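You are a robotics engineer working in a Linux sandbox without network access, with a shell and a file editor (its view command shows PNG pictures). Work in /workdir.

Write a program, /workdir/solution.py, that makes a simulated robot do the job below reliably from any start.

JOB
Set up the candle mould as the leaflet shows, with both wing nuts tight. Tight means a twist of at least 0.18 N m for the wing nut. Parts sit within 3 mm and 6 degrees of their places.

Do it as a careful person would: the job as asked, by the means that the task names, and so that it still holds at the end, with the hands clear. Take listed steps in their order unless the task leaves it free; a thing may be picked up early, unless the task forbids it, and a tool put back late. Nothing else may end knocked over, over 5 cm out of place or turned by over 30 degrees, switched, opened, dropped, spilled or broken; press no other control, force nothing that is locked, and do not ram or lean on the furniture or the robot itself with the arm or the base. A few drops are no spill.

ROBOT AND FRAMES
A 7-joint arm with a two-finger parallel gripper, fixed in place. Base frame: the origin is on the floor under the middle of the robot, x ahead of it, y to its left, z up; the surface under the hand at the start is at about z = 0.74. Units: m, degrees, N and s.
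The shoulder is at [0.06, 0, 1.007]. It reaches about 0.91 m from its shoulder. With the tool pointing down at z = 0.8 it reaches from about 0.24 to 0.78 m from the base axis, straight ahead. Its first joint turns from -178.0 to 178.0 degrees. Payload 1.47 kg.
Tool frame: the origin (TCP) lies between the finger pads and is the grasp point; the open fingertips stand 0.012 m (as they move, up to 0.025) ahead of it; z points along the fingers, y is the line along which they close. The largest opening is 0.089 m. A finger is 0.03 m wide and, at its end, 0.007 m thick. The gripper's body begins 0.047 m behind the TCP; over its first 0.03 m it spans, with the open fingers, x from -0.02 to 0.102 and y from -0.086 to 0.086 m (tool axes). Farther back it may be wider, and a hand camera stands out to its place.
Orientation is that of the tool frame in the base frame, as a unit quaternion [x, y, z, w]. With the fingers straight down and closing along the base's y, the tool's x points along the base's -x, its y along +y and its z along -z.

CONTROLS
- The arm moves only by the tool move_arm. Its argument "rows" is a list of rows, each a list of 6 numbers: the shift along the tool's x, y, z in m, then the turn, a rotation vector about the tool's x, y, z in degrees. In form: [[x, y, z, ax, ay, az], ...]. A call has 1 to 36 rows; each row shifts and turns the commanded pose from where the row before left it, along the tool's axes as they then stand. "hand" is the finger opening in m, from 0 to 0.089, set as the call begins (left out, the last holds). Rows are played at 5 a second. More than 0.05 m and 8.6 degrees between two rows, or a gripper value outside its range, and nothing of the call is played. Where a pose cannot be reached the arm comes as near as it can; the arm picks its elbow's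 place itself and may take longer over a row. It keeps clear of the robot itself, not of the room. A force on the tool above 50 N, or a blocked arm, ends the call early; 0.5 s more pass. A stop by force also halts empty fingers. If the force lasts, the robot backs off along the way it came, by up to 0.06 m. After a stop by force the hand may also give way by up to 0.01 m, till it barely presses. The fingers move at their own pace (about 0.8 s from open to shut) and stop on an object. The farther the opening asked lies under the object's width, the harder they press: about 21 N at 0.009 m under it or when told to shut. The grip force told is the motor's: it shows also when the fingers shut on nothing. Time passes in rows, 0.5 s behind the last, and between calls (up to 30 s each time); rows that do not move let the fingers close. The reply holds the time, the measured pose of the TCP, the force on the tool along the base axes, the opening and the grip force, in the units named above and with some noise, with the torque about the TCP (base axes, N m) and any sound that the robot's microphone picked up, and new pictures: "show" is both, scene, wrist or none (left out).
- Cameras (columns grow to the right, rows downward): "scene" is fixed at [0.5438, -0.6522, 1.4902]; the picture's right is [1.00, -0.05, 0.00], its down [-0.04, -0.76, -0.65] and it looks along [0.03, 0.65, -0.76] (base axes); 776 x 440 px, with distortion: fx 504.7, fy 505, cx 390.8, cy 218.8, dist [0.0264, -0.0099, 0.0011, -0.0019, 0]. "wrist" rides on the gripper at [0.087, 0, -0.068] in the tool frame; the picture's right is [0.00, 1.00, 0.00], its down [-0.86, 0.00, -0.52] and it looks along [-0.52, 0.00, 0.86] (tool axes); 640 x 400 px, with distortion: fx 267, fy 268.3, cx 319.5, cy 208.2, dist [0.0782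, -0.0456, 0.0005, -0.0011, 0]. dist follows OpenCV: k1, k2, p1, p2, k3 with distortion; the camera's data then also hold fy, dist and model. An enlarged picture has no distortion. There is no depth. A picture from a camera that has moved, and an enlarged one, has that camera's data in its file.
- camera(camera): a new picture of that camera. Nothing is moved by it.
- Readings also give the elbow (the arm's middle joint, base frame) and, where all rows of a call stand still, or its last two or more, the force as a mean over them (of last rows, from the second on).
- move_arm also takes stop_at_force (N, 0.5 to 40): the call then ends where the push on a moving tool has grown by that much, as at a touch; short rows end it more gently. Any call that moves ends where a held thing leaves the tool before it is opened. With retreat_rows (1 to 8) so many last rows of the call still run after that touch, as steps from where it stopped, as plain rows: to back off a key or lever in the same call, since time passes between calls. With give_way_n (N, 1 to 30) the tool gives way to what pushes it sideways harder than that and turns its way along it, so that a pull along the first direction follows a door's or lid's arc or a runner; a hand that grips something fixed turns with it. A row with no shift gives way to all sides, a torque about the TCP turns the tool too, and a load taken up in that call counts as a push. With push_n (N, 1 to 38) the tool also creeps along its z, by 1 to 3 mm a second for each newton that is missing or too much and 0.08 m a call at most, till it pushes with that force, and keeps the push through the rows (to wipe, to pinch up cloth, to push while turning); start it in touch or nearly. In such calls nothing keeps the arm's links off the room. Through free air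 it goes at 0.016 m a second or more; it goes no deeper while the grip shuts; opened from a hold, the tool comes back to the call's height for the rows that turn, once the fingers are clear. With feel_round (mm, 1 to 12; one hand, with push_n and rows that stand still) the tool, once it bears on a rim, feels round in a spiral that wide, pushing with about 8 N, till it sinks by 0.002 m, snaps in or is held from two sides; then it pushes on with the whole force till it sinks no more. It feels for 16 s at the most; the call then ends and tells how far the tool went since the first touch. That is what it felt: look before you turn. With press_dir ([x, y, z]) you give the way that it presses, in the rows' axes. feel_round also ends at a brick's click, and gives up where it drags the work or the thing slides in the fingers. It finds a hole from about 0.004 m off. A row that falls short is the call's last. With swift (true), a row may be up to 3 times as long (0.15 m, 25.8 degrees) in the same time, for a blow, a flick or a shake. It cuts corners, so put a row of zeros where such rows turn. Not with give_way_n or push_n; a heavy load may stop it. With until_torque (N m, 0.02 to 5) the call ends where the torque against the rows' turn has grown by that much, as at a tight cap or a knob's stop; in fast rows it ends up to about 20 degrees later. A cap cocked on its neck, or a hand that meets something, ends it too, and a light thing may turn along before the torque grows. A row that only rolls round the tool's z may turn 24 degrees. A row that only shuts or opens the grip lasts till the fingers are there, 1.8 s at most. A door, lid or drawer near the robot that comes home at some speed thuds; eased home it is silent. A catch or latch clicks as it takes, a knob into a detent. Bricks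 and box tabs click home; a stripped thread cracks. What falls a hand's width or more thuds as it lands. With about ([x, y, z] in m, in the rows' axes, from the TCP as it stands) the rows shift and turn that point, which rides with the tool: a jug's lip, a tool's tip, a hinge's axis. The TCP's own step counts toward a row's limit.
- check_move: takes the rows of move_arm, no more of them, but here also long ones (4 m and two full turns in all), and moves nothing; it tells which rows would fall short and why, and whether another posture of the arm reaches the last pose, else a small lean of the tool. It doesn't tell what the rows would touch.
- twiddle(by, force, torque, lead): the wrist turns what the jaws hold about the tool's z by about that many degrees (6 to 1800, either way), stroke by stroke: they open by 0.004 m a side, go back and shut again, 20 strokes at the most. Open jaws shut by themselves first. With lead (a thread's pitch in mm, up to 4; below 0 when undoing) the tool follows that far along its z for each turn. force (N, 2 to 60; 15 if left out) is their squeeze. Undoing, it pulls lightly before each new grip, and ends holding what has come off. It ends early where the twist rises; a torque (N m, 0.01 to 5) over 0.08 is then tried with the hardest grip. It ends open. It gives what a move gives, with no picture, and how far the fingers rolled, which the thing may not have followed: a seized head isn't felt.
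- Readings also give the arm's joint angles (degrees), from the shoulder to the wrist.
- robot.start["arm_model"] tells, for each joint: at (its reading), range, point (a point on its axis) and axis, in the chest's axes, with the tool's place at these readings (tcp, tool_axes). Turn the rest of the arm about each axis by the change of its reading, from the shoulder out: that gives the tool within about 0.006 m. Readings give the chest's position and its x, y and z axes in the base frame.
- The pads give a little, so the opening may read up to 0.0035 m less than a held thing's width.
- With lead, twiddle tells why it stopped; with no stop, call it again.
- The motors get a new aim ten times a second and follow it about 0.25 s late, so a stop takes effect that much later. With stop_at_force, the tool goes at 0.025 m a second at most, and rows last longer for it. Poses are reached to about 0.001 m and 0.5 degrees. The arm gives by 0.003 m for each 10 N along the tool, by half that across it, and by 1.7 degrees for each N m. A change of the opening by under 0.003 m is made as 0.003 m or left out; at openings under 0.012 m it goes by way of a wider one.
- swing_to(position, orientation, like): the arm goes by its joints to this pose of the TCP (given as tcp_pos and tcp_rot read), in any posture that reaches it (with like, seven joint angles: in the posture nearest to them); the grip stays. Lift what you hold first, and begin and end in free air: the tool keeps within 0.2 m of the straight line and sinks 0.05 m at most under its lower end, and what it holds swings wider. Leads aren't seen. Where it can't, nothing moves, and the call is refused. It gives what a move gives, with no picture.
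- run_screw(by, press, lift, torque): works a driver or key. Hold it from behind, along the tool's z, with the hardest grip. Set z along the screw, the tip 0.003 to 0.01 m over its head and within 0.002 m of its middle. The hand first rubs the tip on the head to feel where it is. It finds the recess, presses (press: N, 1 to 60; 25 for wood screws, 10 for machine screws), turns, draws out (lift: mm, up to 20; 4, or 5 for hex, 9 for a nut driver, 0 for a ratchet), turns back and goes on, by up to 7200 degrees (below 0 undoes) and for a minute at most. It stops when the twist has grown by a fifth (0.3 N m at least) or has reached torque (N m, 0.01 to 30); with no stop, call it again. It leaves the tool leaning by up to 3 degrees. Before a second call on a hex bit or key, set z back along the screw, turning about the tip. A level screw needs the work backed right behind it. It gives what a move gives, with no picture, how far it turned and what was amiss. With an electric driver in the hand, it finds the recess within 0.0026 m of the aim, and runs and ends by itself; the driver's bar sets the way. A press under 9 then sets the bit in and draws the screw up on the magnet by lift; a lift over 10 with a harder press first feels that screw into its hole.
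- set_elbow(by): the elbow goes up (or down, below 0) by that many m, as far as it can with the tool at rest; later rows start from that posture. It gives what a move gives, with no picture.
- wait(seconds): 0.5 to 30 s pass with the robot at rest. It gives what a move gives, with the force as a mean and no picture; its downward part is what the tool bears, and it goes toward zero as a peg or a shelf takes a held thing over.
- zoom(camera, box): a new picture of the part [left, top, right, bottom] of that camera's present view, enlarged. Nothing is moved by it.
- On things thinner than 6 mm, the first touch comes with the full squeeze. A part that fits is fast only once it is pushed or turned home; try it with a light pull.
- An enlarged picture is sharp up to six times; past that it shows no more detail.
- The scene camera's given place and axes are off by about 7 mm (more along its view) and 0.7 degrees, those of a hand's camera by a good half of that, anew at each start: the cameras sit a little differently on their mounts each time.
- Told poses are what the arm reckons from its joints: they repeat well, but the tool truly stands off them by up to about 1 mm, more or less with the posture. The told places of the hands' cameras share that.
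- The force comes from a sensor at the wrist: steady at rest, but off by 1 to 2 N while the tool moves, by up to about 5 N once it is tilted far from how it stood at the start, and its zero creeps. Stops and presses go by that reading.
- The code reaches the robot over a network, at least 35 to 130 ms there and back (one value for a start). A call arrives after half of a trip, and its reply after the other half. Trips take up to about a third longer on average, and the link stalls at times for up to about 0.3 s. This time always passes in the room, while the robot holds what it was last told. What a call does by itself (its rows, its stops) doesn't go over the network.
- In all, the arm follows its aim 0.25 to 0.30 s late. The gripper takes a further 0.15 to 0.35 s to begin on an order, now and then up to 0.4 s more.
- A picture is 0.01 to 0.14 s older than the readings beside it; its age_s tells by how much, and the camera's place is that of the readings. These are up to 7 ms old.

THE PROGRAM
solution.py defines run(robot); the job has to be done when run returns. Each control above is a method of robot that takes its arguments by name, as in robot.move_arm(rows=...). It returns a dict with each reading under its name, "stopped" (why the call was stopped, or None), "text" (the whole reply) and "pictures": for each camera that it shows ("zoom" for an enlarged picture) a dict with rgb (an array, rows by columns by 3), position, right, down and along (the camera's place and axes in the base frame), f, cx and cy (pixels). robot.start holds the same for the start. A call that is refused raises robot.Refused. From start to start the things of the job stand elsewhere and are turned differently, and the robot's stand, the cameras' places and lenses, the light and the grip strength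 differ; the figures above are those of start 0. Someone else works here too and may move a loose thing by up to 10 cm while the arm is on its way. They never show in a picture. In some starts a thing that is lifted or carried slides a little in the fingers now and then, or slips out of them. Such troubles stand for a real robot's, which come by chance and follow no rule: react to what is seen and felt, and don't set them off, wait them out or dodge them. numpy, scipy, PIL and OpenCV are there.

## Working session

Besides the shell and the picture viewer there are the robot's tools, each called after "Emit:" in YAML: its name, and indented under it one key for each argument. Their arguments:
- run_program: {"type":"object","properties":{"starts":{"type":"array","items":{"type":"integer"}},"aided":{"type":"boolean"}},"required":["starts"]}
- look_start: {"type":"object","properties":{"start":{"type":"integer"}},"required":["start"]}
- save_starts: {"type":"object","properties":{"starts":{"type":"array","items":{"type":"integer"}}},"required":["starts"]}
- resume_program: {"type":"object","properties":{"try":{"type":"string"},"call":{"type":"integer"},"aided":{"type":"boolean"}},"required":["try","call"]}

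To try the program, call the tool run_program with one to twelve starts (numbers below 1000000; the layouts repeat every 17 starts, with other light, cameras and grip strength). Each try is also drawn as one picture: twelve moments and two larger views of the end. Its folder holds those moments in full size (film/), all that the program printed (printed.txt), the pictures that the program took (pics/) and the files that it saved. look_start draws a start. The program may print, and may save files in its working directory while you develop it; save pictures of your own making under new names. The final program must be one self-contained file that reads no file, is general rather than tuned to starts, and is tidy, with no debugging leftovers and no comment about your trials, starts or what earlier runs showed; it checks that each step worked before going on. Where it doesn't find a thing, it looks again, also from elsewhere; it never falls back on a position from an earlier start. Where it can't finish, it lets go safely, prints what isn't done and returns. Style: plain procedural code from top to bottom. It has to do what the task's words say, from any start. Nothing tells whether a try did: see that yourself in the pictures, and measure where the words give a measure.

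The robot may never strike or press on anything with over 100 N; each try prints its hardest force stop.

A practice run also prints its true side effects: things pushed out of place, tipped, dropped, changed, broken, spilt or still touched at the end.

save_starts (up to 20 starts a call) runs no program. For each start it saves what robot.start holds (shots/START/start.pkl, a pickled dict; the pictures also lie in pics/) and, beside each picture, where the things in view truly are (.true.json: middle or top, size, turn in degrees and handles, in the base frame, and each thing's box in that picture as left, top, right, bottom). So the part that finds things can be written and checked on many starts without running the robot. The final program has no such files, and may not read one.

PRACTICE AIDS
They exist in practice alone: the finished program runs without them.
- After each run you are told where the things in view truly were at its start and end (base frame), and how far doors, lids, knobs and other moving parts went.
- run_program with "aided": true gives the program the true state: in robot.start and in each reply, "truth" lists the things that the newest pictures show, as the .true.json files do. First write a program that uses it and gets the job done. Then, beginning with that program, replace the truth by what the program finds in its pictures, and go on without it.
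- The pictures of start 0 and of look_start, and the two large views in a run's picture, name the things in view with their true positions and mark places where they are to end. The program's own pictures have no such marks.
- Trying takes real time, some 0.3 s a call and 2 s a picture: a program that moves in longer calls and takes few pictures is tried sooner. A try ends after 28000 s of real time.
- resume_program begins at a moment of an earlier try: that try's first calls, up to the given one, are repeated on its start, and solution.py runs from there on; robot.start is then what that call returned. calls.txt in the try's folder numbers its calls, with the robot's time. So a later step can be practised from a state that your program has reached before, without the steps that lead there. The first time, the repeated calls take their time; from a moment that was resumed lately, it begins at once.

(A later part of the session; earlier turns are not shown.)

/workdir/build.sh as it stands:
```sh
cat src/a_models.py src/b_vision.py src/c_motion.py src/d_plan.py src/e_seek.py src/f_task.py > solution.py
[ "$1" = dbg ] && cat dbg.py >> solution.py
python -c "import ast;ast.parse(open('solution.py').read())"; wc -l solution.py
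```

View /workdir/runs/018_start0/film.png

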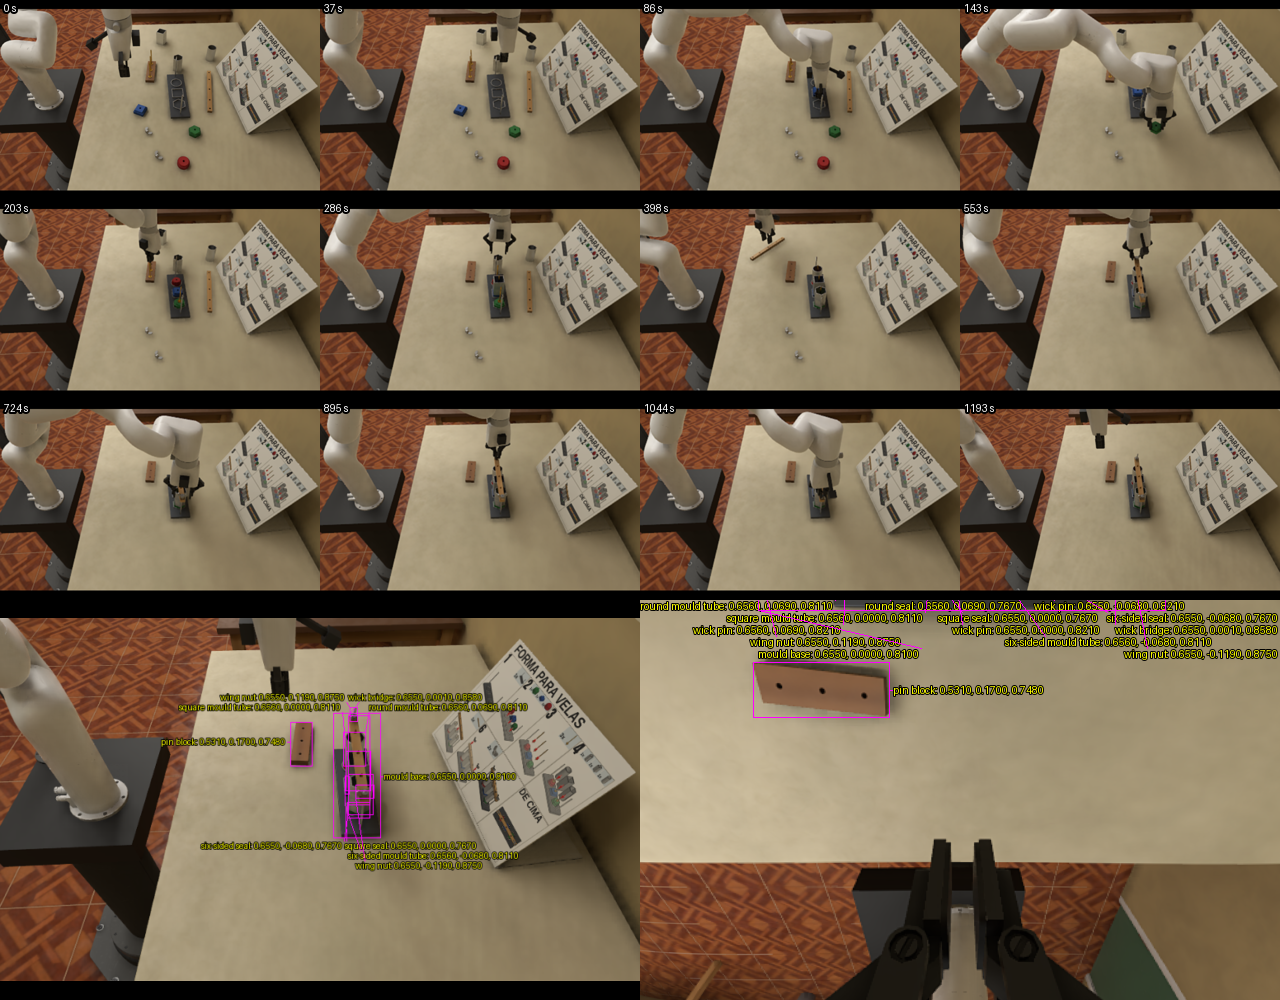

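```bash
cd /workdir; cp -r src src_018; ls runs/018_start0; wc runs/018_start0/log.txt; grep -v "< travel" runs/018_start0/log.txt | cut -c1-200 | sed -n 1,62p
```

```text
calls.txt
film
film.png
log.txt
pics
pics.pkl
printed.txt
solution.py
v
  716 12388 70857 runs/018_start0/log.txt
  15   24.1  > find_base [pic1 pic2 pic3 pic4]
  25   44.2  < find_base = True T[655.    1.2 739.8] tilt0.1 yaw-89.9 mount [-2.1 -1.7  2. ] [ 0.11 -0.49 -0.23]
  25   44.2  > seek first nut [pic1 pic2 pic3 pic4]
  25   44.2    < hints [pic1 pic2 pic3 pic4] first nut [0.3100 -0.6800] [0.9700 0.7000] = [[ 512.  -200.   739.8] [ 552.  -308.   739.8] [ 508.  -170.   739.8]] 
  27   58.5    < inspect first nut [ 512.  -200.   739.8] = True pic13 share 0.80 d[-0. -0. -0.] r[-0.6 -0.6  0.1] T[ 506.2 -199.9  747.7] tilt89.8 yaw124.6
  27   58.5  > seek second nut [pic1 pic2 pic3 pic4]
  27   58.5    < hints [pic1 pic2 pic3 pic4] second nut [0.3100 -0.6800] [0.9700 0.7000] = [[ 552.  -308.   739.8] [706.  660.  739.8] [392.  668.  739.8]] 
  29   61.4    < inspect second nut [ 552.  -308.   739.8] = True pic14 share 0.82 d[-0.  -0.   0.1] r[-0.2  0.6 -0. ] T[ 543.  -309.2  747.9] tilt90.6 yaw125.3
  29   61.4  > pick square seal {'heading': 270.0, 'width': 0.046, 'skew': 0.0, 'cost': 0.002, 'final': 1.0, 'total': 1.259}
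  31   67.6    refresh square seal pic15 share 0.89 d[-0.2 -0.1  0.1] r[ 0.   0.1 -0.4] T[480.6 -85.5 739.8] tilt0.1 yaw63.5
  31   67.6    refresh square seal pic15 share 0.89 d[ 0.  -0.   0.1] r[0. 0. 0.] T[480.7 -85.5 739.9] tilt0.1 yaw63.5
  33   70.9    < sink 0.0300 6 0.0050 = False z771.9 err[ 0.3 -0.   0.3] F[0.2, 0.0, 0.1] w0.0623 g0.0 J[5, 14, -16, 137, 7, 29, 9]
  34   72.5    < set_hand 0.0340 = None z772.3 err[ 0.4 -0.4  0.7] F[0.1, -0.4, 0.9] w0.0443 g20.1 J[5, 14, -16, 137, 8, 29, 8]
  35   74.6  < pick = True 
  35   74.6  > insert square seal T[ 0.  0. 15.] tilt0.0 yaw180.0
  37   77.8    < measure_load pic16 = True pic16 share 0.80 d[-0. -0. -0.] r[-0.  0.  0.] T[655.1   0.5 790.6] tilt0.1 yaw90.6 held [-0.7  0.  32.7] vs plan [-0.7  0.   1. ] [-0.3 -0.2 -0.2]
  37   77.8    refresh base pic16 share 0.82 d[ 0.1 -0.3 -0.1] r[ 0. -0. -0.] T[655.    0.9 739.7] tilt0.1 yaw-89.9
  39   79.2    < measure_load pic17 = True pic17 share 0.86 d[-0.  0. -0.] r[ 0.  0. -0.] T[655.6   0.9 773.2] tilt0.1 yaw90.0 held [-0.9 -0.3 32.7] vs plan [-0.9 -0.3  1. ] [-0.2 -0.2 -0.3]
  39   79.2    refresh base pic17 share 0.83 d[-0.1  0.2 -0. ] r[-0. -0.  0.] T[655.    1.  739.7] tilt0.0 yaw-89.9
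  41   82.9    < sink 0.0102 4 0.0015 = True z791.6 err[ 0.5 -0.4  0. ] F[0.0, -0.1, 0.2] w0.0443 g19.7 J[9, 36, -11, 96, 9, 47, -5]
  42   84.7    < sink 0.0082 12 0.0015 = True z791.6 err[ 0.4 -0.4  0. ] F[-0.2, 0.0, 0.5] w0.0443 g19.2 J[9, 36, -11, 96, 9, 47, -5]
  43   86.1    < set_hand 0.0620 = None z791.5 err[ 0.4 -0.4 -0.1] F[0.1, 0.0, 0.1] w0.062 g0.0 J[9, 36, -11, 96, 9, 47, -5]
  43   86.1  > press square seal 30
  46   92.3    < sink 0.0240 30 0.0015 = False z803.4 err[ 1.6  0.1 13.5] F[-10.9, 0.0, 22.1] w0.0 g15.5 J[9, 35, -11, 95, 8, 49, -5]
  47   94.0  > is_seated square seal
  48   94.0    refresh base pic18 share 0.80 d[ 0.1 -0.2 -0.2] r[ 0. -0. -0.] T[655.1   0.8 739.4] tilt0.0 yaw-89.9
  48   94.0    refresh square seal pic18 share 0.83 d[ 0.4 -0.4  0.3] r[ 0.1  0.  -0. ] T[655.5   0.4 754.7] tilt0.1 yaw90.1
  48   94.0    refresh square seal pic18 share 0.82 d[0. 0. 0.] r[ 0. -0.  0.] T[655.5   0.4 754.7] tilt0.1 yaw90.1
  48   94.0  < is_seated = True [0.0006 0.0003 0.0649]
  48   94.0  > pick round seal {'heading': 315.0, 'width': 0.046, 'skew': 0.0, 'cost': 0.52, 'final': 1.0, 'total': 2.098}
  50  100.3    refresh round seal pic19 share 0.90 d[-0.4 -0.5  0.1] r[0.1 0.1 2.2] T[ 643.8 -337.3  739.9] tilt0.1 yaw8.7
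  50  100.3    refresh round seal pic19 share 0.90 d[-0.  0.  0.] r[0.  0.  1.4] T[ 643.8 -337.3  739.9] tilt0.1 yaw10.2
  52  103.7    < sink 0.0300 6 0.0050 = False z772.4 err[-0.1 -0.  -0.4] F[0.1, 0.1, 0.1] w0.062 g0.0 J[-15, 51, -20, 77, 19, 49, -1]
  53  105.3    < set_hand 0.0340 = None z772.7 err[-0.1 -0.1 -0.1] F[-0.2, 0.0, 0.8] w0.0437 g17.9 J[-15, 51, -20, 77, 19, 49, -1]
  54  107.3  < pick = True 
  54  107.3  > insert round seal T[-68.   0.  15.] tilt0.0 yaw-170.0
  56  112.7    < measure_load pic20 = True pic20 share 0.78 d[-0. -0. -0.] r[-0.   0.  -0.2] T[653.8  69.2 789.4] tilt0.7 yaw98.5 held [-1.7 -0.2 34.1] vs plan [-0.6 -0.2  1.1] [-0.  -0.8  0.3]
  56  112.7    refresh base pic20 share 0.82 d[0.  0.5 0. ] r[0.  0.  0.3] T[655.1   1.3 739.4] tilt0.0 yaw-89.6
  57  112.7    tq [-0.03, 0.03, 0.0] [0.1, 0.0, -0.2] 0.0437 -55.1
  58  114.0    < measure_load pic21 = True pic21 share 0.83 d[ 0. -0.  0.] r[-0.  -0.   0.5] T[654.4  69.3 773. ] tilt0.2 yaw100.2 held [-1.3 -0.2 33.5] vs plan [-0.2 -0.2  0.5] [-0.1 -0.7 -0.7]
  58  114.0    refresh base pic21 share 0.85 d[0.1 0.  0.2] r[-0. -0. -0.] T[655.2   1.3 739.6] tilt0.0 yaw-89.6
  60  117.7    < sink 0.0102 4 0.0015 = True z791.1 err[0.1 0.2 0. ] F[1.4, 0.2, -0.7] w0.0437 g18.2 J[5, 34, 0, 100, 6, 41, -54]
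  61  119.3    < sink 0.0070 12 0.0015 = False z789.3 err[ 0.2 -0.5  5.2] F[-4.0, -1.4, 7.7] w0.0437 g18.1 J[5, 34, 0, 100, 6, 41, -54]
  62  121.2    < set_hand 0.0620 = None z789.2 err[ 0.1 -0.5  5.1] F[0.0, 0.0, 0.3] w0.062 g0.1 J[5, 34, 0, 100, 6, 41, -54]
  62  121.2  > press round seal 30
  65  128.2    < sink 0.0240 30 0.0015 = False z803.4 err[ 1.6  1.6 13.5] F[-6.4, 0.1, 19.8] w0.0 g15.5 J[8, 35, -2, 95, 1, 49, -48]
  66  130.0  > is_seated round seal
  67  130.0    refresh base pic22 share 0.89 d[-0.  -0.3  0.1] r[ 0.  -0.  -0.1] T[655.2   1.1 739.7] tilt0.0 yaw-89.7
  67  130.0    refresh round seal pic22 share 0.84 d[0.8 0.7 0.4] r[ 0.1 -0.1 -0.1] T[655.6  69.7 755.2] tilt0.1 yaw100.2
  67  130.0    refresh round seal pic22 share 0.84 d[0. 0. 0.] r[ 0.  -0.  -0.1] T[655.6  69.7 755.2] tilt0.2 yaw100.1
  67  130.0  < is_seated = True [0.0011 0.0005 0.1520]
  67  130.0  > pick six-sided seal {'heading': 60.0, 'width': 0.046, 'skew': 0.0, 'cost': 1.209, 'final': 1.0, 'total': 2.527}
  69  135.3    refresh six-sided seal pic23 share 0.86 d[-0.5 -0.2 -0. ] r[-0.   0.   0.2] T[ 705.6 -206.2  739.8] tilt0.0 yaw27.8
  69  135.3    refresh six-sided seal pic23 share 0.85 d[-0. -0. -0.] r[-0.  0.  0.] T[ 705.6 -206.2  739.8] tilt0.1 yaw27.8
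  71  138.7    < sink 0.0300 6 0.0050 = False z774.0 err[ 0.3 -0.4  0.3] F[0.0, 0.0, 0.3] w0.0623 g0.0 J[-11, 52, -4, 71, -7, 53, -97]
  72  140.8    < set_hand 0.0340 = None z774.7 err[0.5 0.3 1. ] F[0.1, 0.1, 0.4] w0.0418 g17.4 J[-11, 52, -4, 71, -7, 53, -97]
  73  142.9  < pick = True 
  73  142.9  > insert six-sided seal T[68.  0. 15.] tilt0.0 yaw120.0
  75  146.6    < measure_load pic24 = True pic24 share 0.76 d[ 0.  -0.1 -0. ] r[-0. -0.  0.] T[655.2 -67.8 790.7] tilt0.7 yaw32.7 held [ 1.8 -0.4 36.1] vs plan [-0.4 -0.4  2. ] [ 0.1 -0.6 -0.1]
  75  146.6    refresh base pic24 share 0.89 d[-0.9  0.2 -0.2] r[ 0.   0.  -0.2] T[654.3   1.3 739.5] tilt0.0 yaw-89.9
  77  147.9    < measure_load pic25 = True pic25 share 0.83 d[ 0. -0. -0.] r[-0. -0.  0.] T[654.8 -67.1 772.8] tilt0.1 yaw32.3 held [ 1.8  0.2 36.3] vs plan [-0.4  0.2  2.2] [-0.1 -0.5 -0.2]
  77  147.9    refresh base pic25 share 0.92 d[ 0.4 -0.3 -0.2] r[ 0.  -0.  -0.1] T[654.7   1.  739.3] tilt0.0 yaw-90.0
```

```bash
cd /workdir && grep -v "< travel\|set_hand\|> is_seated\|< pick" runs/018_start0/log.txt | sed -n 55,260p | grep -v "refresh\| tq " | sed -e 's/ J\[.*//' -e 's/ d\[.*held/ held/' | cut -c1-150 | sed -n 1,135p
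```

```text
  81  155.2  > press six-sided seal 30
  84  161.8    < sink 0.0240 30 0.0015 = False z802.8 err[ 0.7 -0.4 13.2] F[-9.7, 1.3, 20.3] w0.0 g15.5
  86  164.0  < is_seated = True [0.0004 0.0004 0.1918]
  86  164.0  > pick six-sided pin {'heading': 330.0, 'width': 0.005, 'skew': 0.0, 'cost': 0.001, 'final': 1.0, 'total': 0.014}
  91  172.9    < sink 0.0300 6 0.0050 = False z843.0 err[ 0.1 -0.3 -0.3] F[0.1, 0.0, 0.3] w0.0205 g0.1
  93  176.4  > insert six-sided pin T[ 0.  0. 13.] tilt0.0 yaw-60.0
  95  181.7    < measure_load pic29 = True pic29 share 0.86 held [ 0.4 -0.6 99.5] vs plan [ 0.4 -0.6 -0.1] [ 0.   0.1 -0.1]
  97  183.0    < measure_load pic30 = True pic30 share 0.88 held [-0.1 -0.4 99.1] vs plan [-0.1 -0.4 -0.5] [-0.1 -0.1 -0.3]
  99  187.7    < sink 0.0160 4 0.0015 = True z867.0 err[ 0.5 -0.4  0. ] F[0.1, 0.2, 0.0] w0.0047 g19.1
 100  189.0    < sink 0.0041 15 0.0015 = False z866.8 err[ 0.7 -0.4  3.9] F[-1.0, 0.4, 5.8] w0.0047 g19.3
 103  192.5  < is_seated = True [0.0003 0.0006 0.4113]
 103  192.5  > pick square pin {'heading': 330.0, 'width': 0.005, 'skew': 0.0, 'cost': 0.002, 'final': 1.0, 'total': 0.002}
 108  201.2    < sink 0.0300 6 0.0050 = False z843.2 err[-0.6 -0.  -0.2] F[0.3, 0.0, 0.1] w0.0208 g0.1
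 110  204.8  > insert square pin T[ 0.  0. 13.] tilt0.0 yaw-60.0
 112  207.9    < measure_load pic34 = True pic34 share 0.87 held [ 0.1 -0.2 99.7] vs plan [ 0.1 -0.2  0.1] [-0.1  0.4 -0.2]
 114  209.2    < measure_load pic35 = True pic35 share 0.86 held [ 0.3 -0.2 98.9] vs plan [ 0.3 -0.2 -0.7] [ 0.  -0.1 -0.2]
 116  213.8    < sink 0.0160 4 0.0015 = True z866.9 err[ 0.6 -0.1  0. ] F[-0.2, 0.2, 0.9] w0.0047 g19.2
 117  215.0    < sink 0.0039 15 0.0015 = False z866.8 err[ 0.7 -0.1  3.8] F[-0.8, 0.0, 5.6] w0.0047 g18.9
 120  218.5  < is_seated = True [0.0003 0.0007 0.4408]
 120  218.5  > pick round pin {'heading': 285.0, 'width': 0.005, 'skew': 0.0, 'cost': 0.0, 'final': 1.0, 'total': 0.025}
 125  224.9    < sink 0.0300 6 0.0050 = False z843.5 err[0.4 0.  0.1] F[0.1, 0.1, 0.3] w0.0208 g0.1
 127  228.7  > insert round pin T[ 0.  0. 13.] tilt0.0 yaw45.0
 129  232.5    < measure_load pic39 = True pic39 share 0.84 held [-0.5  0.1 99.9] vs plan [-0.5  0.1  0.2] [ 0.  -0.  -0.1]
 131  233.8    < measure_load pic40 = True pic40 share 0.85 held [-0.6  0.  99.8] vs plan [-0.6  0.   0.2] [ 0.  -0.2  0.1]
 133  238.4    < sink 0.0160 4 0.0015 = False z867.5 err[ 0.6 -0.2  1.6] F[-1.1, -0.1, 3.2] w0.0047 g19.3
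 134  239.6    < sink 0.0035 15 0.0015 = False z867.4 err[ 0.9 -0.2  5. ] F[-1.9, -0.2, 7.4] w0.0047 g19.6
 137  242.9  < is_seated = True [0.0003 0.0007 0.5256]
 137  242.9  > pick square tube {'heading': 0.0, 'width': 0.046, 'skew': 0.0, 'cost': 0.029, 'final': 1.0, 'total': 0.153}
 141  251.2    < sink 0.0300 6 0.0050 = False z820.0 err[ 0.7  0.6 -0.7] F[0.1, 0.2, 0.3] w0.0623 g0.1
 143  254.8  > insert square tube T[ 0.  0. 16.] tilt0.0 yaw180.0
 145  261.8    < measure_load pic43 = True pic43 share 0.86 held [-7.4 -0.7 81.2] vs plan [-1.1 -0.7  0.2] [ 0.2  0.1 -0.1]
 147  263.1    < measure_load pic44 = True pic44 share 0.90 held [-7.  -0.2 81.1] vs plan [-0.7 -0.2  0.2] [ 0.3  0.1 -0.3]
 149  267.3    < sink 0.0130 4 0.0015 = True z851.9 err[-0.1  0.1  0. ] F[-0.3, 0.2, 0.3] w0.0459 g20.9
 150  268.6    < sink 0.0035 12 0.0015 = False z851.8 err[-0.   0.   3.4] F[-2.5, 0.2, 4.8] w0.0459 g20.6
 151  270.8  > press square tube 30
 154  277.1    < sink 0.0240 30 0.0015 = False z874.5 err[ 1.8 -0.1 13.1] F[-5.3, 0.3, 18.9] w0.0384 g4.3
 156  278.4  < is_seated = True [0.0012 -0.0006 0.2788]
 156  278.4  > pick six-sided tube {'heading': 60.0, 'width': 0.046, 'skew': 0.0, 'cost': 0.041, 'final': 1.0, 'total': 0.1}
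 160  288.9    < sink 0.0300 6 0.0050 = False z820.7 err[ 0.1  0.1 -0.1] F[0.2, 0.0, 0.2] w0.0623 g0.0
 162  292.5  > insert six-sided tube T[ 0.  0. 16.] tilt0.0 yaw180.0
 164  299.9    < measure_load pic47 = True pic47 share 0.84 held [ 6.5  0.  81.2] vs plan [0.2 0.  0.3] [-0.2  0.2  0.3]
 166  301.2    < measure_load pic48 = True pic48 share 0.88 held [ 6.6  0.1 81.5] vs plan [0.4 0.1 0.6] [-0.3  0.1  0.1]
 168  305.1    < sink 0.0130 4 0.0015 = False z852.1 err[ 0.6 -0.1  1.4] F[-0.6, 0.2, 1.8] w0.0459 g20.8
 169  306.4    < sink 0.0034 12 0.0015 = False z851.9 err[ 0.7 -0.1  4.6] F[-2.3, 0.4, 7.2] w0.0459 g21.1
 170  308.4  > press six-sided tube 30
 173  314.8    < sink 0.0240 30 0.0015 = False z873.7 err[ 2.7 -0.  12.4] F[-3.1, 0.8, 16.0] w0.0369 g2.7
 175  316.1  < is_seated = True [0.0005 -0.0000 0.3153]
 175  316.1  > pick round tube {'heading': 15.0, 'width': 0.046, 'skew': 0.0, 'cost': 1.58, 'final': 0.0, 'total': 2.927}
 179  325.0    < sink 0.0300 6 0.0050 = False z819.9 err[ 0.1 -0.2  0.6] F[0.2, 0.0, 0.0] w0.062 g0.0
 181  328.5  > set_down T[401.3 379.  739.8] tilt0.0 yaw-27.0
 183  333.0    < measure_load pic51 = True pic51 share 0.91 held [-41.2  -0.8  68.3] vs plan [ 0.1 -0.8  0.1] [ 0.1 -0.1  0.3]
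 185  336.1    < sink 0.0400 3 = True z819.8 err[0.7 0.2 0. ] F[-0.1, 0.2, 0.0] w0.0453 g20.8
 187  339.2  > pick round tube {'heading': 75.0, 'width': 0.046, 'skew': 0.0, 'cost': 0.0, 'final': 1.0, 'total': 0.033}
 191  346.0    < sink 0.0300 6 0.0050 = False z820.7 err[-0.2 -0.7 -0.4] F[0.1, 0.2, 0.0] w0.0617 g0.0
 193  349.5  > insert round tube T[ 0.  0. 16.] tilt0.0 yaw-100.0
 195  355.2    < measure_load pic53 = True pic53 share 0.87 held [ 0.8 -0.3 81.4] vs plan [ 0.8 -0.3  0.2] [ 0.   0.2 -0.1]
 197  356.5    < measure_load pic54 = True pic54 share 0.91 held [ 0.5 -0.3 81.4] vs plan [ 0.5 -0.3  0.2] [ 0.   0.2 -0.3]
 199  360.8    < sink 0.0130 4 0.0015 = True z851.9 err[ 0.4 -0.1  0. ] F[0.1, 0.0, 0.1] w0.0459 g21.2
 200  362.0    < sink 0.0033 12 0.0015 = False z851.8 err[ 0.6 -0.2  3.2] F[-2.2, 0.1, 4.8] w0.0459 g20.7
 201  364.1  > press round tube 30
 204  370.9    < sink 0.0240 30 0.0015 = False z874.8 err[ 2.  -0.4 13.2] F[-5.6, -0.4, 18.9] w0.0384 g4.3
 206  372.2  < is_seated = True [0.0002 -0.0007 0.1735]
 206  372.2  > pick bridge {'heading': 0.0, 'width': 0.02, 'skew': -10.0, 'cost': 1.984, 'final': 0.0, 'total': 2.066}
 210  379.3    < sink 0.0300 6 0.0050 = False z770.5 err[-0.2 -0.2 -0.1] F[0.1, -0.1, 0.1] w0.0363 g0.1
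 212  382.8  > set_down T[401.3 379.  739.8] tilt0.0 yaw48.0
 214  389.5    < measure_load pic57 = True pic57 share 0.80 held [-0.8 -1.6 32.2] vs plan [-0.8  0.1  1.1] [ 0.1 -0.2 -0.2]
 216  392.9    < sink 0.0400 3 = True z770.9 err[-0.3 -0.3  0. ] F[0.0, -0.1, 0.2] w0.0208 g20.8
 218  395.8  > pick bridge {'heading': 0.0, 'width': 0.02, 'skew': 0.0, 'cost': 0.0, 'final': 1.0, 'total': 4.786}
 222  400.8    < sink 0.0300 6 0.0050 = False z767.5 err[-0.2 -0.3 -0.2] F[0.2, -0.1, -0.1] w0.0363 g0.2
 224  404.3  > insert bridge T[  0.   0. 111.] tilt0.0 yaw0.0
 226  410.2    < measure_load pic59 = True pic59 share 0.88 held [ 0.2 -0.4 27.5] vs plan [ 0.2 -0.4 -0.5] [-0.1 -0.2 -0.2]
 228  411.6    < measure_load pic60 = True pic60 share 0.89 held [ 0.3 -0.4 27.9] vs plan [ 0.3 -0.4 -0.1] [-0.  -0.1 -0.2]
 230  418.4    < sink 0.0320 4 0.0015 = True z878.2 err[0.5 0.3 0. ] F[0.0, 0.0, 0.2] w0.0201 g20.5
 231  419.6    < sink 0.0035 8 0.0015 = False z878.1 err[0.6 0.3 3.4] F[-2.2, 0.6, 5.2] w0.0201 g20.7
 234  423.0  < is_seated = True [0.0007 0.0000 0.2604]
 234  423.0  > pick second nut {'heading': -90.0, 'width': 0.04, 'skew': 0.0, 'cost': 0.359, 'final': 1.0, 'total': 1.991}
 238  433.8    < sink 0.0250 6 0.0050 = False z772.1 err[-0.   0.2 -0.4] F[0.1, 0.0, -0.2] w0.0505 g0.0
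 239  436.1    < sink 0.0100 2.5000 0.0010 = True z766.3 err[ 0.6 -0.1  0. ] F[-0.1, 0.0, 0.2] w0.0508 g0.1
 241  439.8  > insert second nut T[119.   0. 131.] tilt0.0 yaw-105.0
 243  444.6    < measure_load pic63 = True pic63 share 0.76 held [-7.  -0.2 23.8] vs plan [-1.6 -0.2  0.8] [-0.   0.3  0.4]
 245  445.9    < measure_load pic64 = True pic64 share 0.76 held [-5.9  0.1 23.4] vs plan [-0.5  0.1  0.4] [ 1.  -0.2 -0.2]
 247  449.3    < sink 0.0120 4 0.0015 = True z893.1 err[ 0.5 -0.1  0. ] F[0.0, 0.0, 0.2] w0.04 g20.8
 250  451.4    < measure_load pic65 = True pic65 share 0.74 held [-6.2  0.  23.1] vs plan [-0.7  0.   0.1] [ 1.2 -0.1 -0.2]
 252  455.6    < sink 0.0120 4 0.0015 = True z885.3 err[-0.3 -0.5  0. ] F[0.3, 0.1, 0.5] w0.04 g20.5
 253  456.7    < sink 0.0050 3 0.0015 = True z885.3 err[-0.3 -0.4  0. ] F[0.3, 0.2, 0.5] w0.04 g20.8
 256  459.6  < is_seated = True [0.0006 0.0013 0.2313]
 256  459.6  > pick first nut {'heading': -90.0, 'width': 0.04, 'skew': 0.0, 'cost': 1.086, 'final': 1.0, 'total': 2.821}
 260  467.6    < sink 0.0250 6 0.0050 = False z771.6 err[-0.  -0.  -0.3] F[0.0, 0.0, -0.2] w0.0508 g0.1
 261  470.3    < sink 0.0100 2.5000 0.0010 = True z765.0 err[0.3 0.1 0. ] F[-0.1, 0.1, 0.4] w0.0508 g0.1
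 263  474.0  > insert first nut T[-119.    0.  131.] tilt0.0 yaw105.0
 265  481.6    < measure_load pic68 = True pic68 share 0.70 held [-10.4  -0.2  20.4] vs plan [-1.6 -0.2 -0.6] [-0.2 -1.9 -0.5]
 267  482.9    < measure_load pic69 = True pic69 share 0.75 held [-10.1   0.   20.2] vs plan [-1.3  0.  -0.8] [-1.9 -1.5 -0.7]
 269  487.5    < sink 0.0120 4 0.0015 = True z884.3 err[0.2 0.1 0. ] F[-0.4, -0.7, -0.1] w0.04 g21.4
 270  488.7    < sink 0.0044 3 0.0015 = True z884.3 err[0.2 0.1 0. ] F[0.0, -0.6, -0.1] w0.04 g20.8
 273  491.6  < is_seated = True [0.0006 0.0014 0.1825]
 273  491.6  > see_nut first nut
 275  496.8  < see_nut = [-93.8825 0.0066] pic71 share 0.77 d[-0.1 -0.  -0.1] r[0.  0.  0.1] T[655.3 120.2 871.6] tilt0.6 yaw15.3
 275  496.8  > run_down first nut -93.8825 10
 277  502.8    < sink 0.0332 8 0.0050 = False z896.5 err[ 0.6 -0.3  0.1] F[0.2, 0.1, 0.1] w0.0555 g0.0
 316  646.4  < run_down = False 
 317  647.7  > see_nut second nut
 319  652.3  < see_nut = [94.0150 0.0037] pic72 share 0.81 d[ 0.2 -0.1  0.2] r[-0.7 -0.2  0.5] T[ 653.8 -117.9  868.4] tilt1.4 yaw164.8
 319  652.3  > run_down second nut 94.0150 4
 321  658.0    < sink 0.0337 8 0.0050 = False z896.1 err[ 1.2  0.2 -0.1] F[0.5, 0.0, 0.2] w0.0536 g0.1
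 336  713.0  < run_down = False 
 337  714.3  > see_nut second nut
 339  718.0  < see_nut = [89.9462 0.0033] pic73 share 0.76 d[0.2 0.  0.2] r[ 0.2 -0.2 -0. ] T[ 654.8 -117.9  867.9] tilt1.0 yaw168.9
 339  718.0  > run_down second nut 89.9462 4
 341  723.9    < sink 0.0337 8 0.0050 = False z895.7 err[-0.3  0.1 -0.4] F[0.1, -0.1, 0.2] w0.0536 g0.1
 356  780.5  < run_down = False 
 357  781.8  > see_nut first nut
 359  786.5  < see_nut = [-90.7718 0.0021] pic74 share 0.72 d[-0.1 -0.  -0.1] r[-0.1 -0.  -0.1] T[655.8 120.5 867.1] tilt0.4 yaw12.2
```

```bash
cd /workdir && awk '$1>=357' runs/018_start0/log.txt | grep -v "< travel\|set_hand\|refresh\|> see" | sed -e 's/ J\[.*//' -e 's/ d\[.*T\[/ T[/' | awk '{ if ($3=="tq") {printf "%s@%s ", $6, $NF} else {print ""; printf "%s ", $0} }' | cut -c1-420; grep "travel" runs/018_start0/log.txt | sed -e 's/.*J\[/[/' | tr '\n' ' ' | cut -c1-2600
```

```text
 359  786.5  < see_nut = [-90.7718 0.0021] pic74 share 0.72 T[655.8 120.5 867.1] tilt0.4 yaw12.2 
 359  786.5  > run_down first nut -90.7718 1 
 361  792.4    < sink 0.0350 8 0.0050 = False z895.8 err[ 0.1  0.  -0.7] F[0.2, -0.2, 0.0] w0.0536 g0.0 0.04]@82.6 
 364  801.6  < run_down = False  
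 367  806.7  < see_nut = [-89.9346 0.0009] pic75 share 0.70 T[655.7 120.2 866.1] tilt0.6 yaw11.4 
 367  806.7  > run_down first nut -89.9346 1 
 369  812.4    < sink 0.0333 8 0.0050 = False z896.5 err[ 0.1 -0.  -0.2] F[0.2, -0.2, 0.0] w0.0536 g0.1 0.03]@82.0 
 372  821.1  < run_down = False  
 375  826.3  < see_nut = [-89.9289 0.0002] pic76 share 0.74 T[655.5 120.2 865.5] tilt0.8 yaw11.3 
 375  826.3  > run_down first nut -89.9289 1 
 377  832.0    < sink 0.0335 8 0.0050 = False z896.5 err[ 0.2  0.2 -0.3] F[0.3, -0.3, 0.2] w0.0536 g0.1 
 379  833.4    !! stopped in row 10: the torque grew by the amount asked; the commanded pose is now the measured one [] -0.03]@-5.2 
 380  838.3  < run_down = True  
 383  842.2  < see_nut = [89.8550 0.0016] pic77 share 0.81 T[ 655.  -117.7  866.3] tilt0.8 yaw168.9 
 383  842.2  > run_down second nut 89.8550 1 
 385  848.1    < sink 0.0338 8 0.0050 = False z896.0 err[ 0.2  0.  -0.2] F[0.3, -0.2, 0.0] w0.0536 g0.1 0.04]@77.4 
 388  858.2  < run_down = False  
 391  863.1  < see_nut = [89.4624 0.0012] pic78 share 0.81 T[ 655.1 -117.9  865.8] tilt1.0 yaw169.3 
 391  863.1  > run_down second nut 89.4624 1 
 393  869.2    < sink 0.0338 8 0.0050 = False z896.5 err[0.2 0.1 0.5] F[0.5, -0.3, -0.1] w0.0536 g0.0 
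 395  870.7    !! stopped in row 19: the torque grew by the amount asked; the commanded pose is now the measured one [] -0.02]@59.1 
 396  879.6  < run_down = True  
 399  884.8  < see_nut = [177.0625 0.0005] pic79 share 0.73 T[655.5 120.1 865.7] tilt1.4 yaw104.3 
 399  884.8  > tighten first nut 177.0625 
 401  891.5    < sink 0.0200 4 0.0020 = False z902.4 err[0.7 0.1 1.5] F[-0.3, -0.3, 1.2] w0.0084 g0.0 0.01]@-90.4 0.03]@-88.5 0.02]@-86.9 0.07]@-84.8 0.08]@-84.2 0.08]@-83.3 0.09]@-82.2 0.1]@-81.3 0.12]@-80.4 0.12]@-79.4 0.12]@-78.4 0.13]@-77.4 0.13]@-76.6 0.15]@-75.5 0.15]@-74.6 0.16]@-73.8 0.17]@-72.5 0.17]@-71.6 0.17]@-70.9 0.16]@-70.0 0.17]@-68.9 0.18]@-68.2 0.19]@-67.1 0.19]@-66.4 0.18]@-65.3 0.2]@-64.0 0.2]@-63
 438  929.4    !! stopped in row 2: the held thing left the tool; the commanded pose is now the measured one ['stopped in row 2: the held thing left the tool; the commanded pose is now the measured one'] 0.03]@-54.3 
 439  931.5    !! stopped in row 1: the held thing left the tool; the commanded pose is now the measured one ['stopped in row 1: the held thing left the tool; the commanded pose is now the measured one'] 0.03]@-52.9 0.07]@-51.1 0.11]@-50.3 0.13]@-49.4 0.15]@-48.2 0.17]@-47.5 0.21]@-46.4 0.23]@-45.8 0.26]@-44.8 0.63]@-44.1 
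 449  942.1    !! stopped in row 1: the held thing left the tool; the commanded pose is now the measured one ['stopped in row 1: the held thing left the tool; the commanded pose is now the measured one'] 
 450  945.6  < tighten = 0.6200  
 452  948.9  < see_nut = [71.1607 0.0008] pic80 share 0.76 T[ 655.2 -117.3  865.4] tilt1.6 yaw-172.3 
 452  948.9  > tighten second nut 71.1607 
 454  954.1    < sink 0.0200 4 0.0020 = False z899.9 err[-0.1  0.1 -0.2] F[0.4, -0.4, -0.1] w0.0081 g0.0 0.0]@-22.3 0.0]@-20.4 0.01]@-18.5 0.03]@-16.7 0.07]@-15.0 0.07]@-13.9 0.07]@-13.0 0.09]@-12.1 0.09]@-11.2 0.09]@-10.2 0.08]@-9.2 0.08]@-8.3 0.08]@-7.4 0.07]@-6.4 0.07]@-5.6 0.08]@-4.7 0.08]@-3.6 0.07]@-2.8 0.07]@-1.9 0.08]@-0.8 0.08]@0.1 0.08]@0.9 0.07]@1.9 0.07]@2.9 0.09]@3.8 0.1]@3.8 0.1]@4.8 0.1]@5.7 0.1]@6.6 0
 546 1049.4    !! stopped in row 1: the held thing left the tool; the commanded pose is now the measured one ['stopped in row 1: the held thing left the tool; the commanded pose is now the measured one'] 
 547 1052.6  < tighten = 0.1000  
 549 1056.5  < see_nut = [34.6599 -0.0001] pic81 share 0.79 T[655.4 120.  865.3] tilt0.9 yaw-113.3 
 549 1056.5  > tighten first nut 34.6599 
 551 1062.2    < sink 0.0200 4 0.0020 = False z900.7 err[-0.1  0.1 -0.1] F[0.5, -0.2, -0.3] w0.0081 g0.1 0.0]@-54.1 0.01]@-51.9 0.02]@-50.8 0.03]@-48.9 0.08]@-47.2 0.11]@-46.5 0.15]@-45.4 0.16]@-44.7 0.23]@-43.6 0.26]@-42.8 0.63]@-42.6 
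 564 1075.5    !! stopped in row 1: the held thing left the tool; the commanded pose is now the measured one ['stopped in row 1: the held thing left the tool; the commanded pose is now the measured one'] 
 565 1078.9  < tighten = 0.6200  
 567 1082.2  < see_nut = [-26.2703 0.0009] pic82 share 0.76 T[ 655.1 -118.   865.5] tilt0.8 yaw-75.0 
 567 1082.2  > tighten second nut -26.2703 
 569 1088.1    < sink 0.0200 4 0.0020 = False z900.3 err[0.1 0.2 0.1] F[0.3, -0.4, 0.0] w0.0096 g0.1 -0.01]@54.8 0.0]@56.5 0.0]@58.5 0.0]@60.2 0.01]@62.3 0.04]@63.8 0.07]@65.7 0.08]@66.5 0.1]@67.7 0.09]@68.5 0.11]@69.4 0.11]@70.6 0.11]@71.3 0.12]@72.4 0.12]@73.1 0.12]@74.3 0.13]@75.0 0.12]@76.0 0.11]@76.9 0.12]@77.7 0.12]@78.9 0.12]@79.7 0.13]@80.5 0.13]@81.6 0.13]@82.5 0.14]@83.5 0.15]@84.4 0.14]@85.1 0.14]@86.2 0.1
 661 1183.5    !! stopped in row 2: the held thing left the tool; the commanded pose is now the measured one ['stopped in row 2: the held thing left the tool; the commanded pose is now the measured one'] 
 662 1186.7  < tighten = 0.1100  
[0, -31, 0, 145, 0, 45, 0] [-22, -32, -11, 146, -9, 45, 8] [-21, 17, -16, 99, 7, 39, -4] [-6, 16, -6, 99, 2, 39, -1] [8, 16, 4, 99, -2, 39, 1] [23, 17, 14, 99, -7, 39, 4] [24, -32, 12, 145, 10, 46, -7] [4, 25, -4, 82, 2, 72, -90] [0, -10, -1, 154, -2, -3, 2] [4, 27, -5, 78, 2, 74, -1] [28, 31, -22, 78, -8, 75, 101] [20, 26, -27, 83, 12, 73, 132] [0, 5, -23, 132, 3, 36, -2] [-7, 12, -23, 134, 14, 15, -10] [7, 6, -18, 136, 3, 37, 12] [9, 33, -11, 95, 8, 51, -5] [-14, 47, -21, 76, 18, 54, 0] [5, 31, 0, 99, 6, 46, -53] [-12, 48, -2, 70, -9, 59, -97] [-1, 33, -1, 95, -12, 51, -85] [15, 15, 10, 111, -3, 54, -27] [3, 28, -11, 89, 6, 63, 49] [10, 10, 9, 117, -2, 52, -32] [2, 27, -3, 90, 1, 63, -1] [11, 7, 3, 121, 0, 51, 5] [1, 27, 6, 89, -3, 63, -61] [31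, 47, 10, 64, -6, 64, -21] [18, 29, -20, 92, 5, 59, 87] [11, 41, 11, 74, -13, 68, -56] [4, 29, -15, 90, 14, 62, 73] [15, 65, 6, 45, -4, 33, -2] [99, 17, -43, 128, -41, 32, 104] [69, 15, -22, 115, 7, 50, -5] [31, 32, -31, 90, 18, 62, -79] [12, 64, -23, 46, 21, 62, -84] [82, 26, -32, 118, 5, 40, 0] [74, 21, -27, 118, 14, 43, -10] [41, 38, -56, 86, 32, 73, 70] [1, 44, -35, 88, 5, 63, -65] [-31, 46, -4, 75, 65, 96, -128] [0, 21, -21, 116, -1, 48, -53] [57, 57, -35, 75, -46, 86, 121] [14, 28, -4, 85, 2, 66, -1] [0, 29, -14, 84, 8, 67, -5] [0, 28, -15, 85, 7, 67, -4] [15, 28, -5, 84, 2, 67, -2] [16, 28, -6, 84, 3, 66, -2] [17, 28, -7, 84, 4, 66, -2] [1, 29, -16, 85, 8, 67, -5] [3, 29, -18, 84, 9, 67, -6] [20, 29, -12, 84, 6, 67, -3] [4, 29, -20, 84, 10, 67, -6] [20, 29, -11, 84, 6, 67, -3] [4, 29, -20, 84, 10, 67, -6] [33, -9, -31, 111, -4, 76, 4] 
```

```bash
cd /workdir && cat mont.py; python mont.py m.png 3 520 runs/018_start0/v/{017,030,044,060,064,066,072,073,082}.jpg
```

```text
import sys,cv2,numpy as np
out=sys.argv[1];nc=int(sys.argv[2]);w=int(sys.argv[3]);fs=sys.argv[4:]
ims=[]
for f in fs:
    a=cv2.imread(f);h=int(round(w*0.625))
    s=min(w/a.shape[1],h/a.shape[0]);a=cv2.resize(a,None,fx=s,fy=s,interpolation=cv2.INTER_AREA if s<1 else cv2.INTER_CUBIC)
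    b=np.zeros((h,w,3),np.uint8);b[:a.shape[0],:a.shape[1]]=a[:h,:w]
    cv2.putText(b,f.split('/')[-1][:-4],(4,14),0,0.45,(0,255,255),1);ims.append(b)
while len(ims)%nc: ims.append(ims[0]*0)
cv2.imwrite(out,np.vstack([np.hstack(ims[i:i+nc]) for i in range(0,len(ims),nc)]))
```

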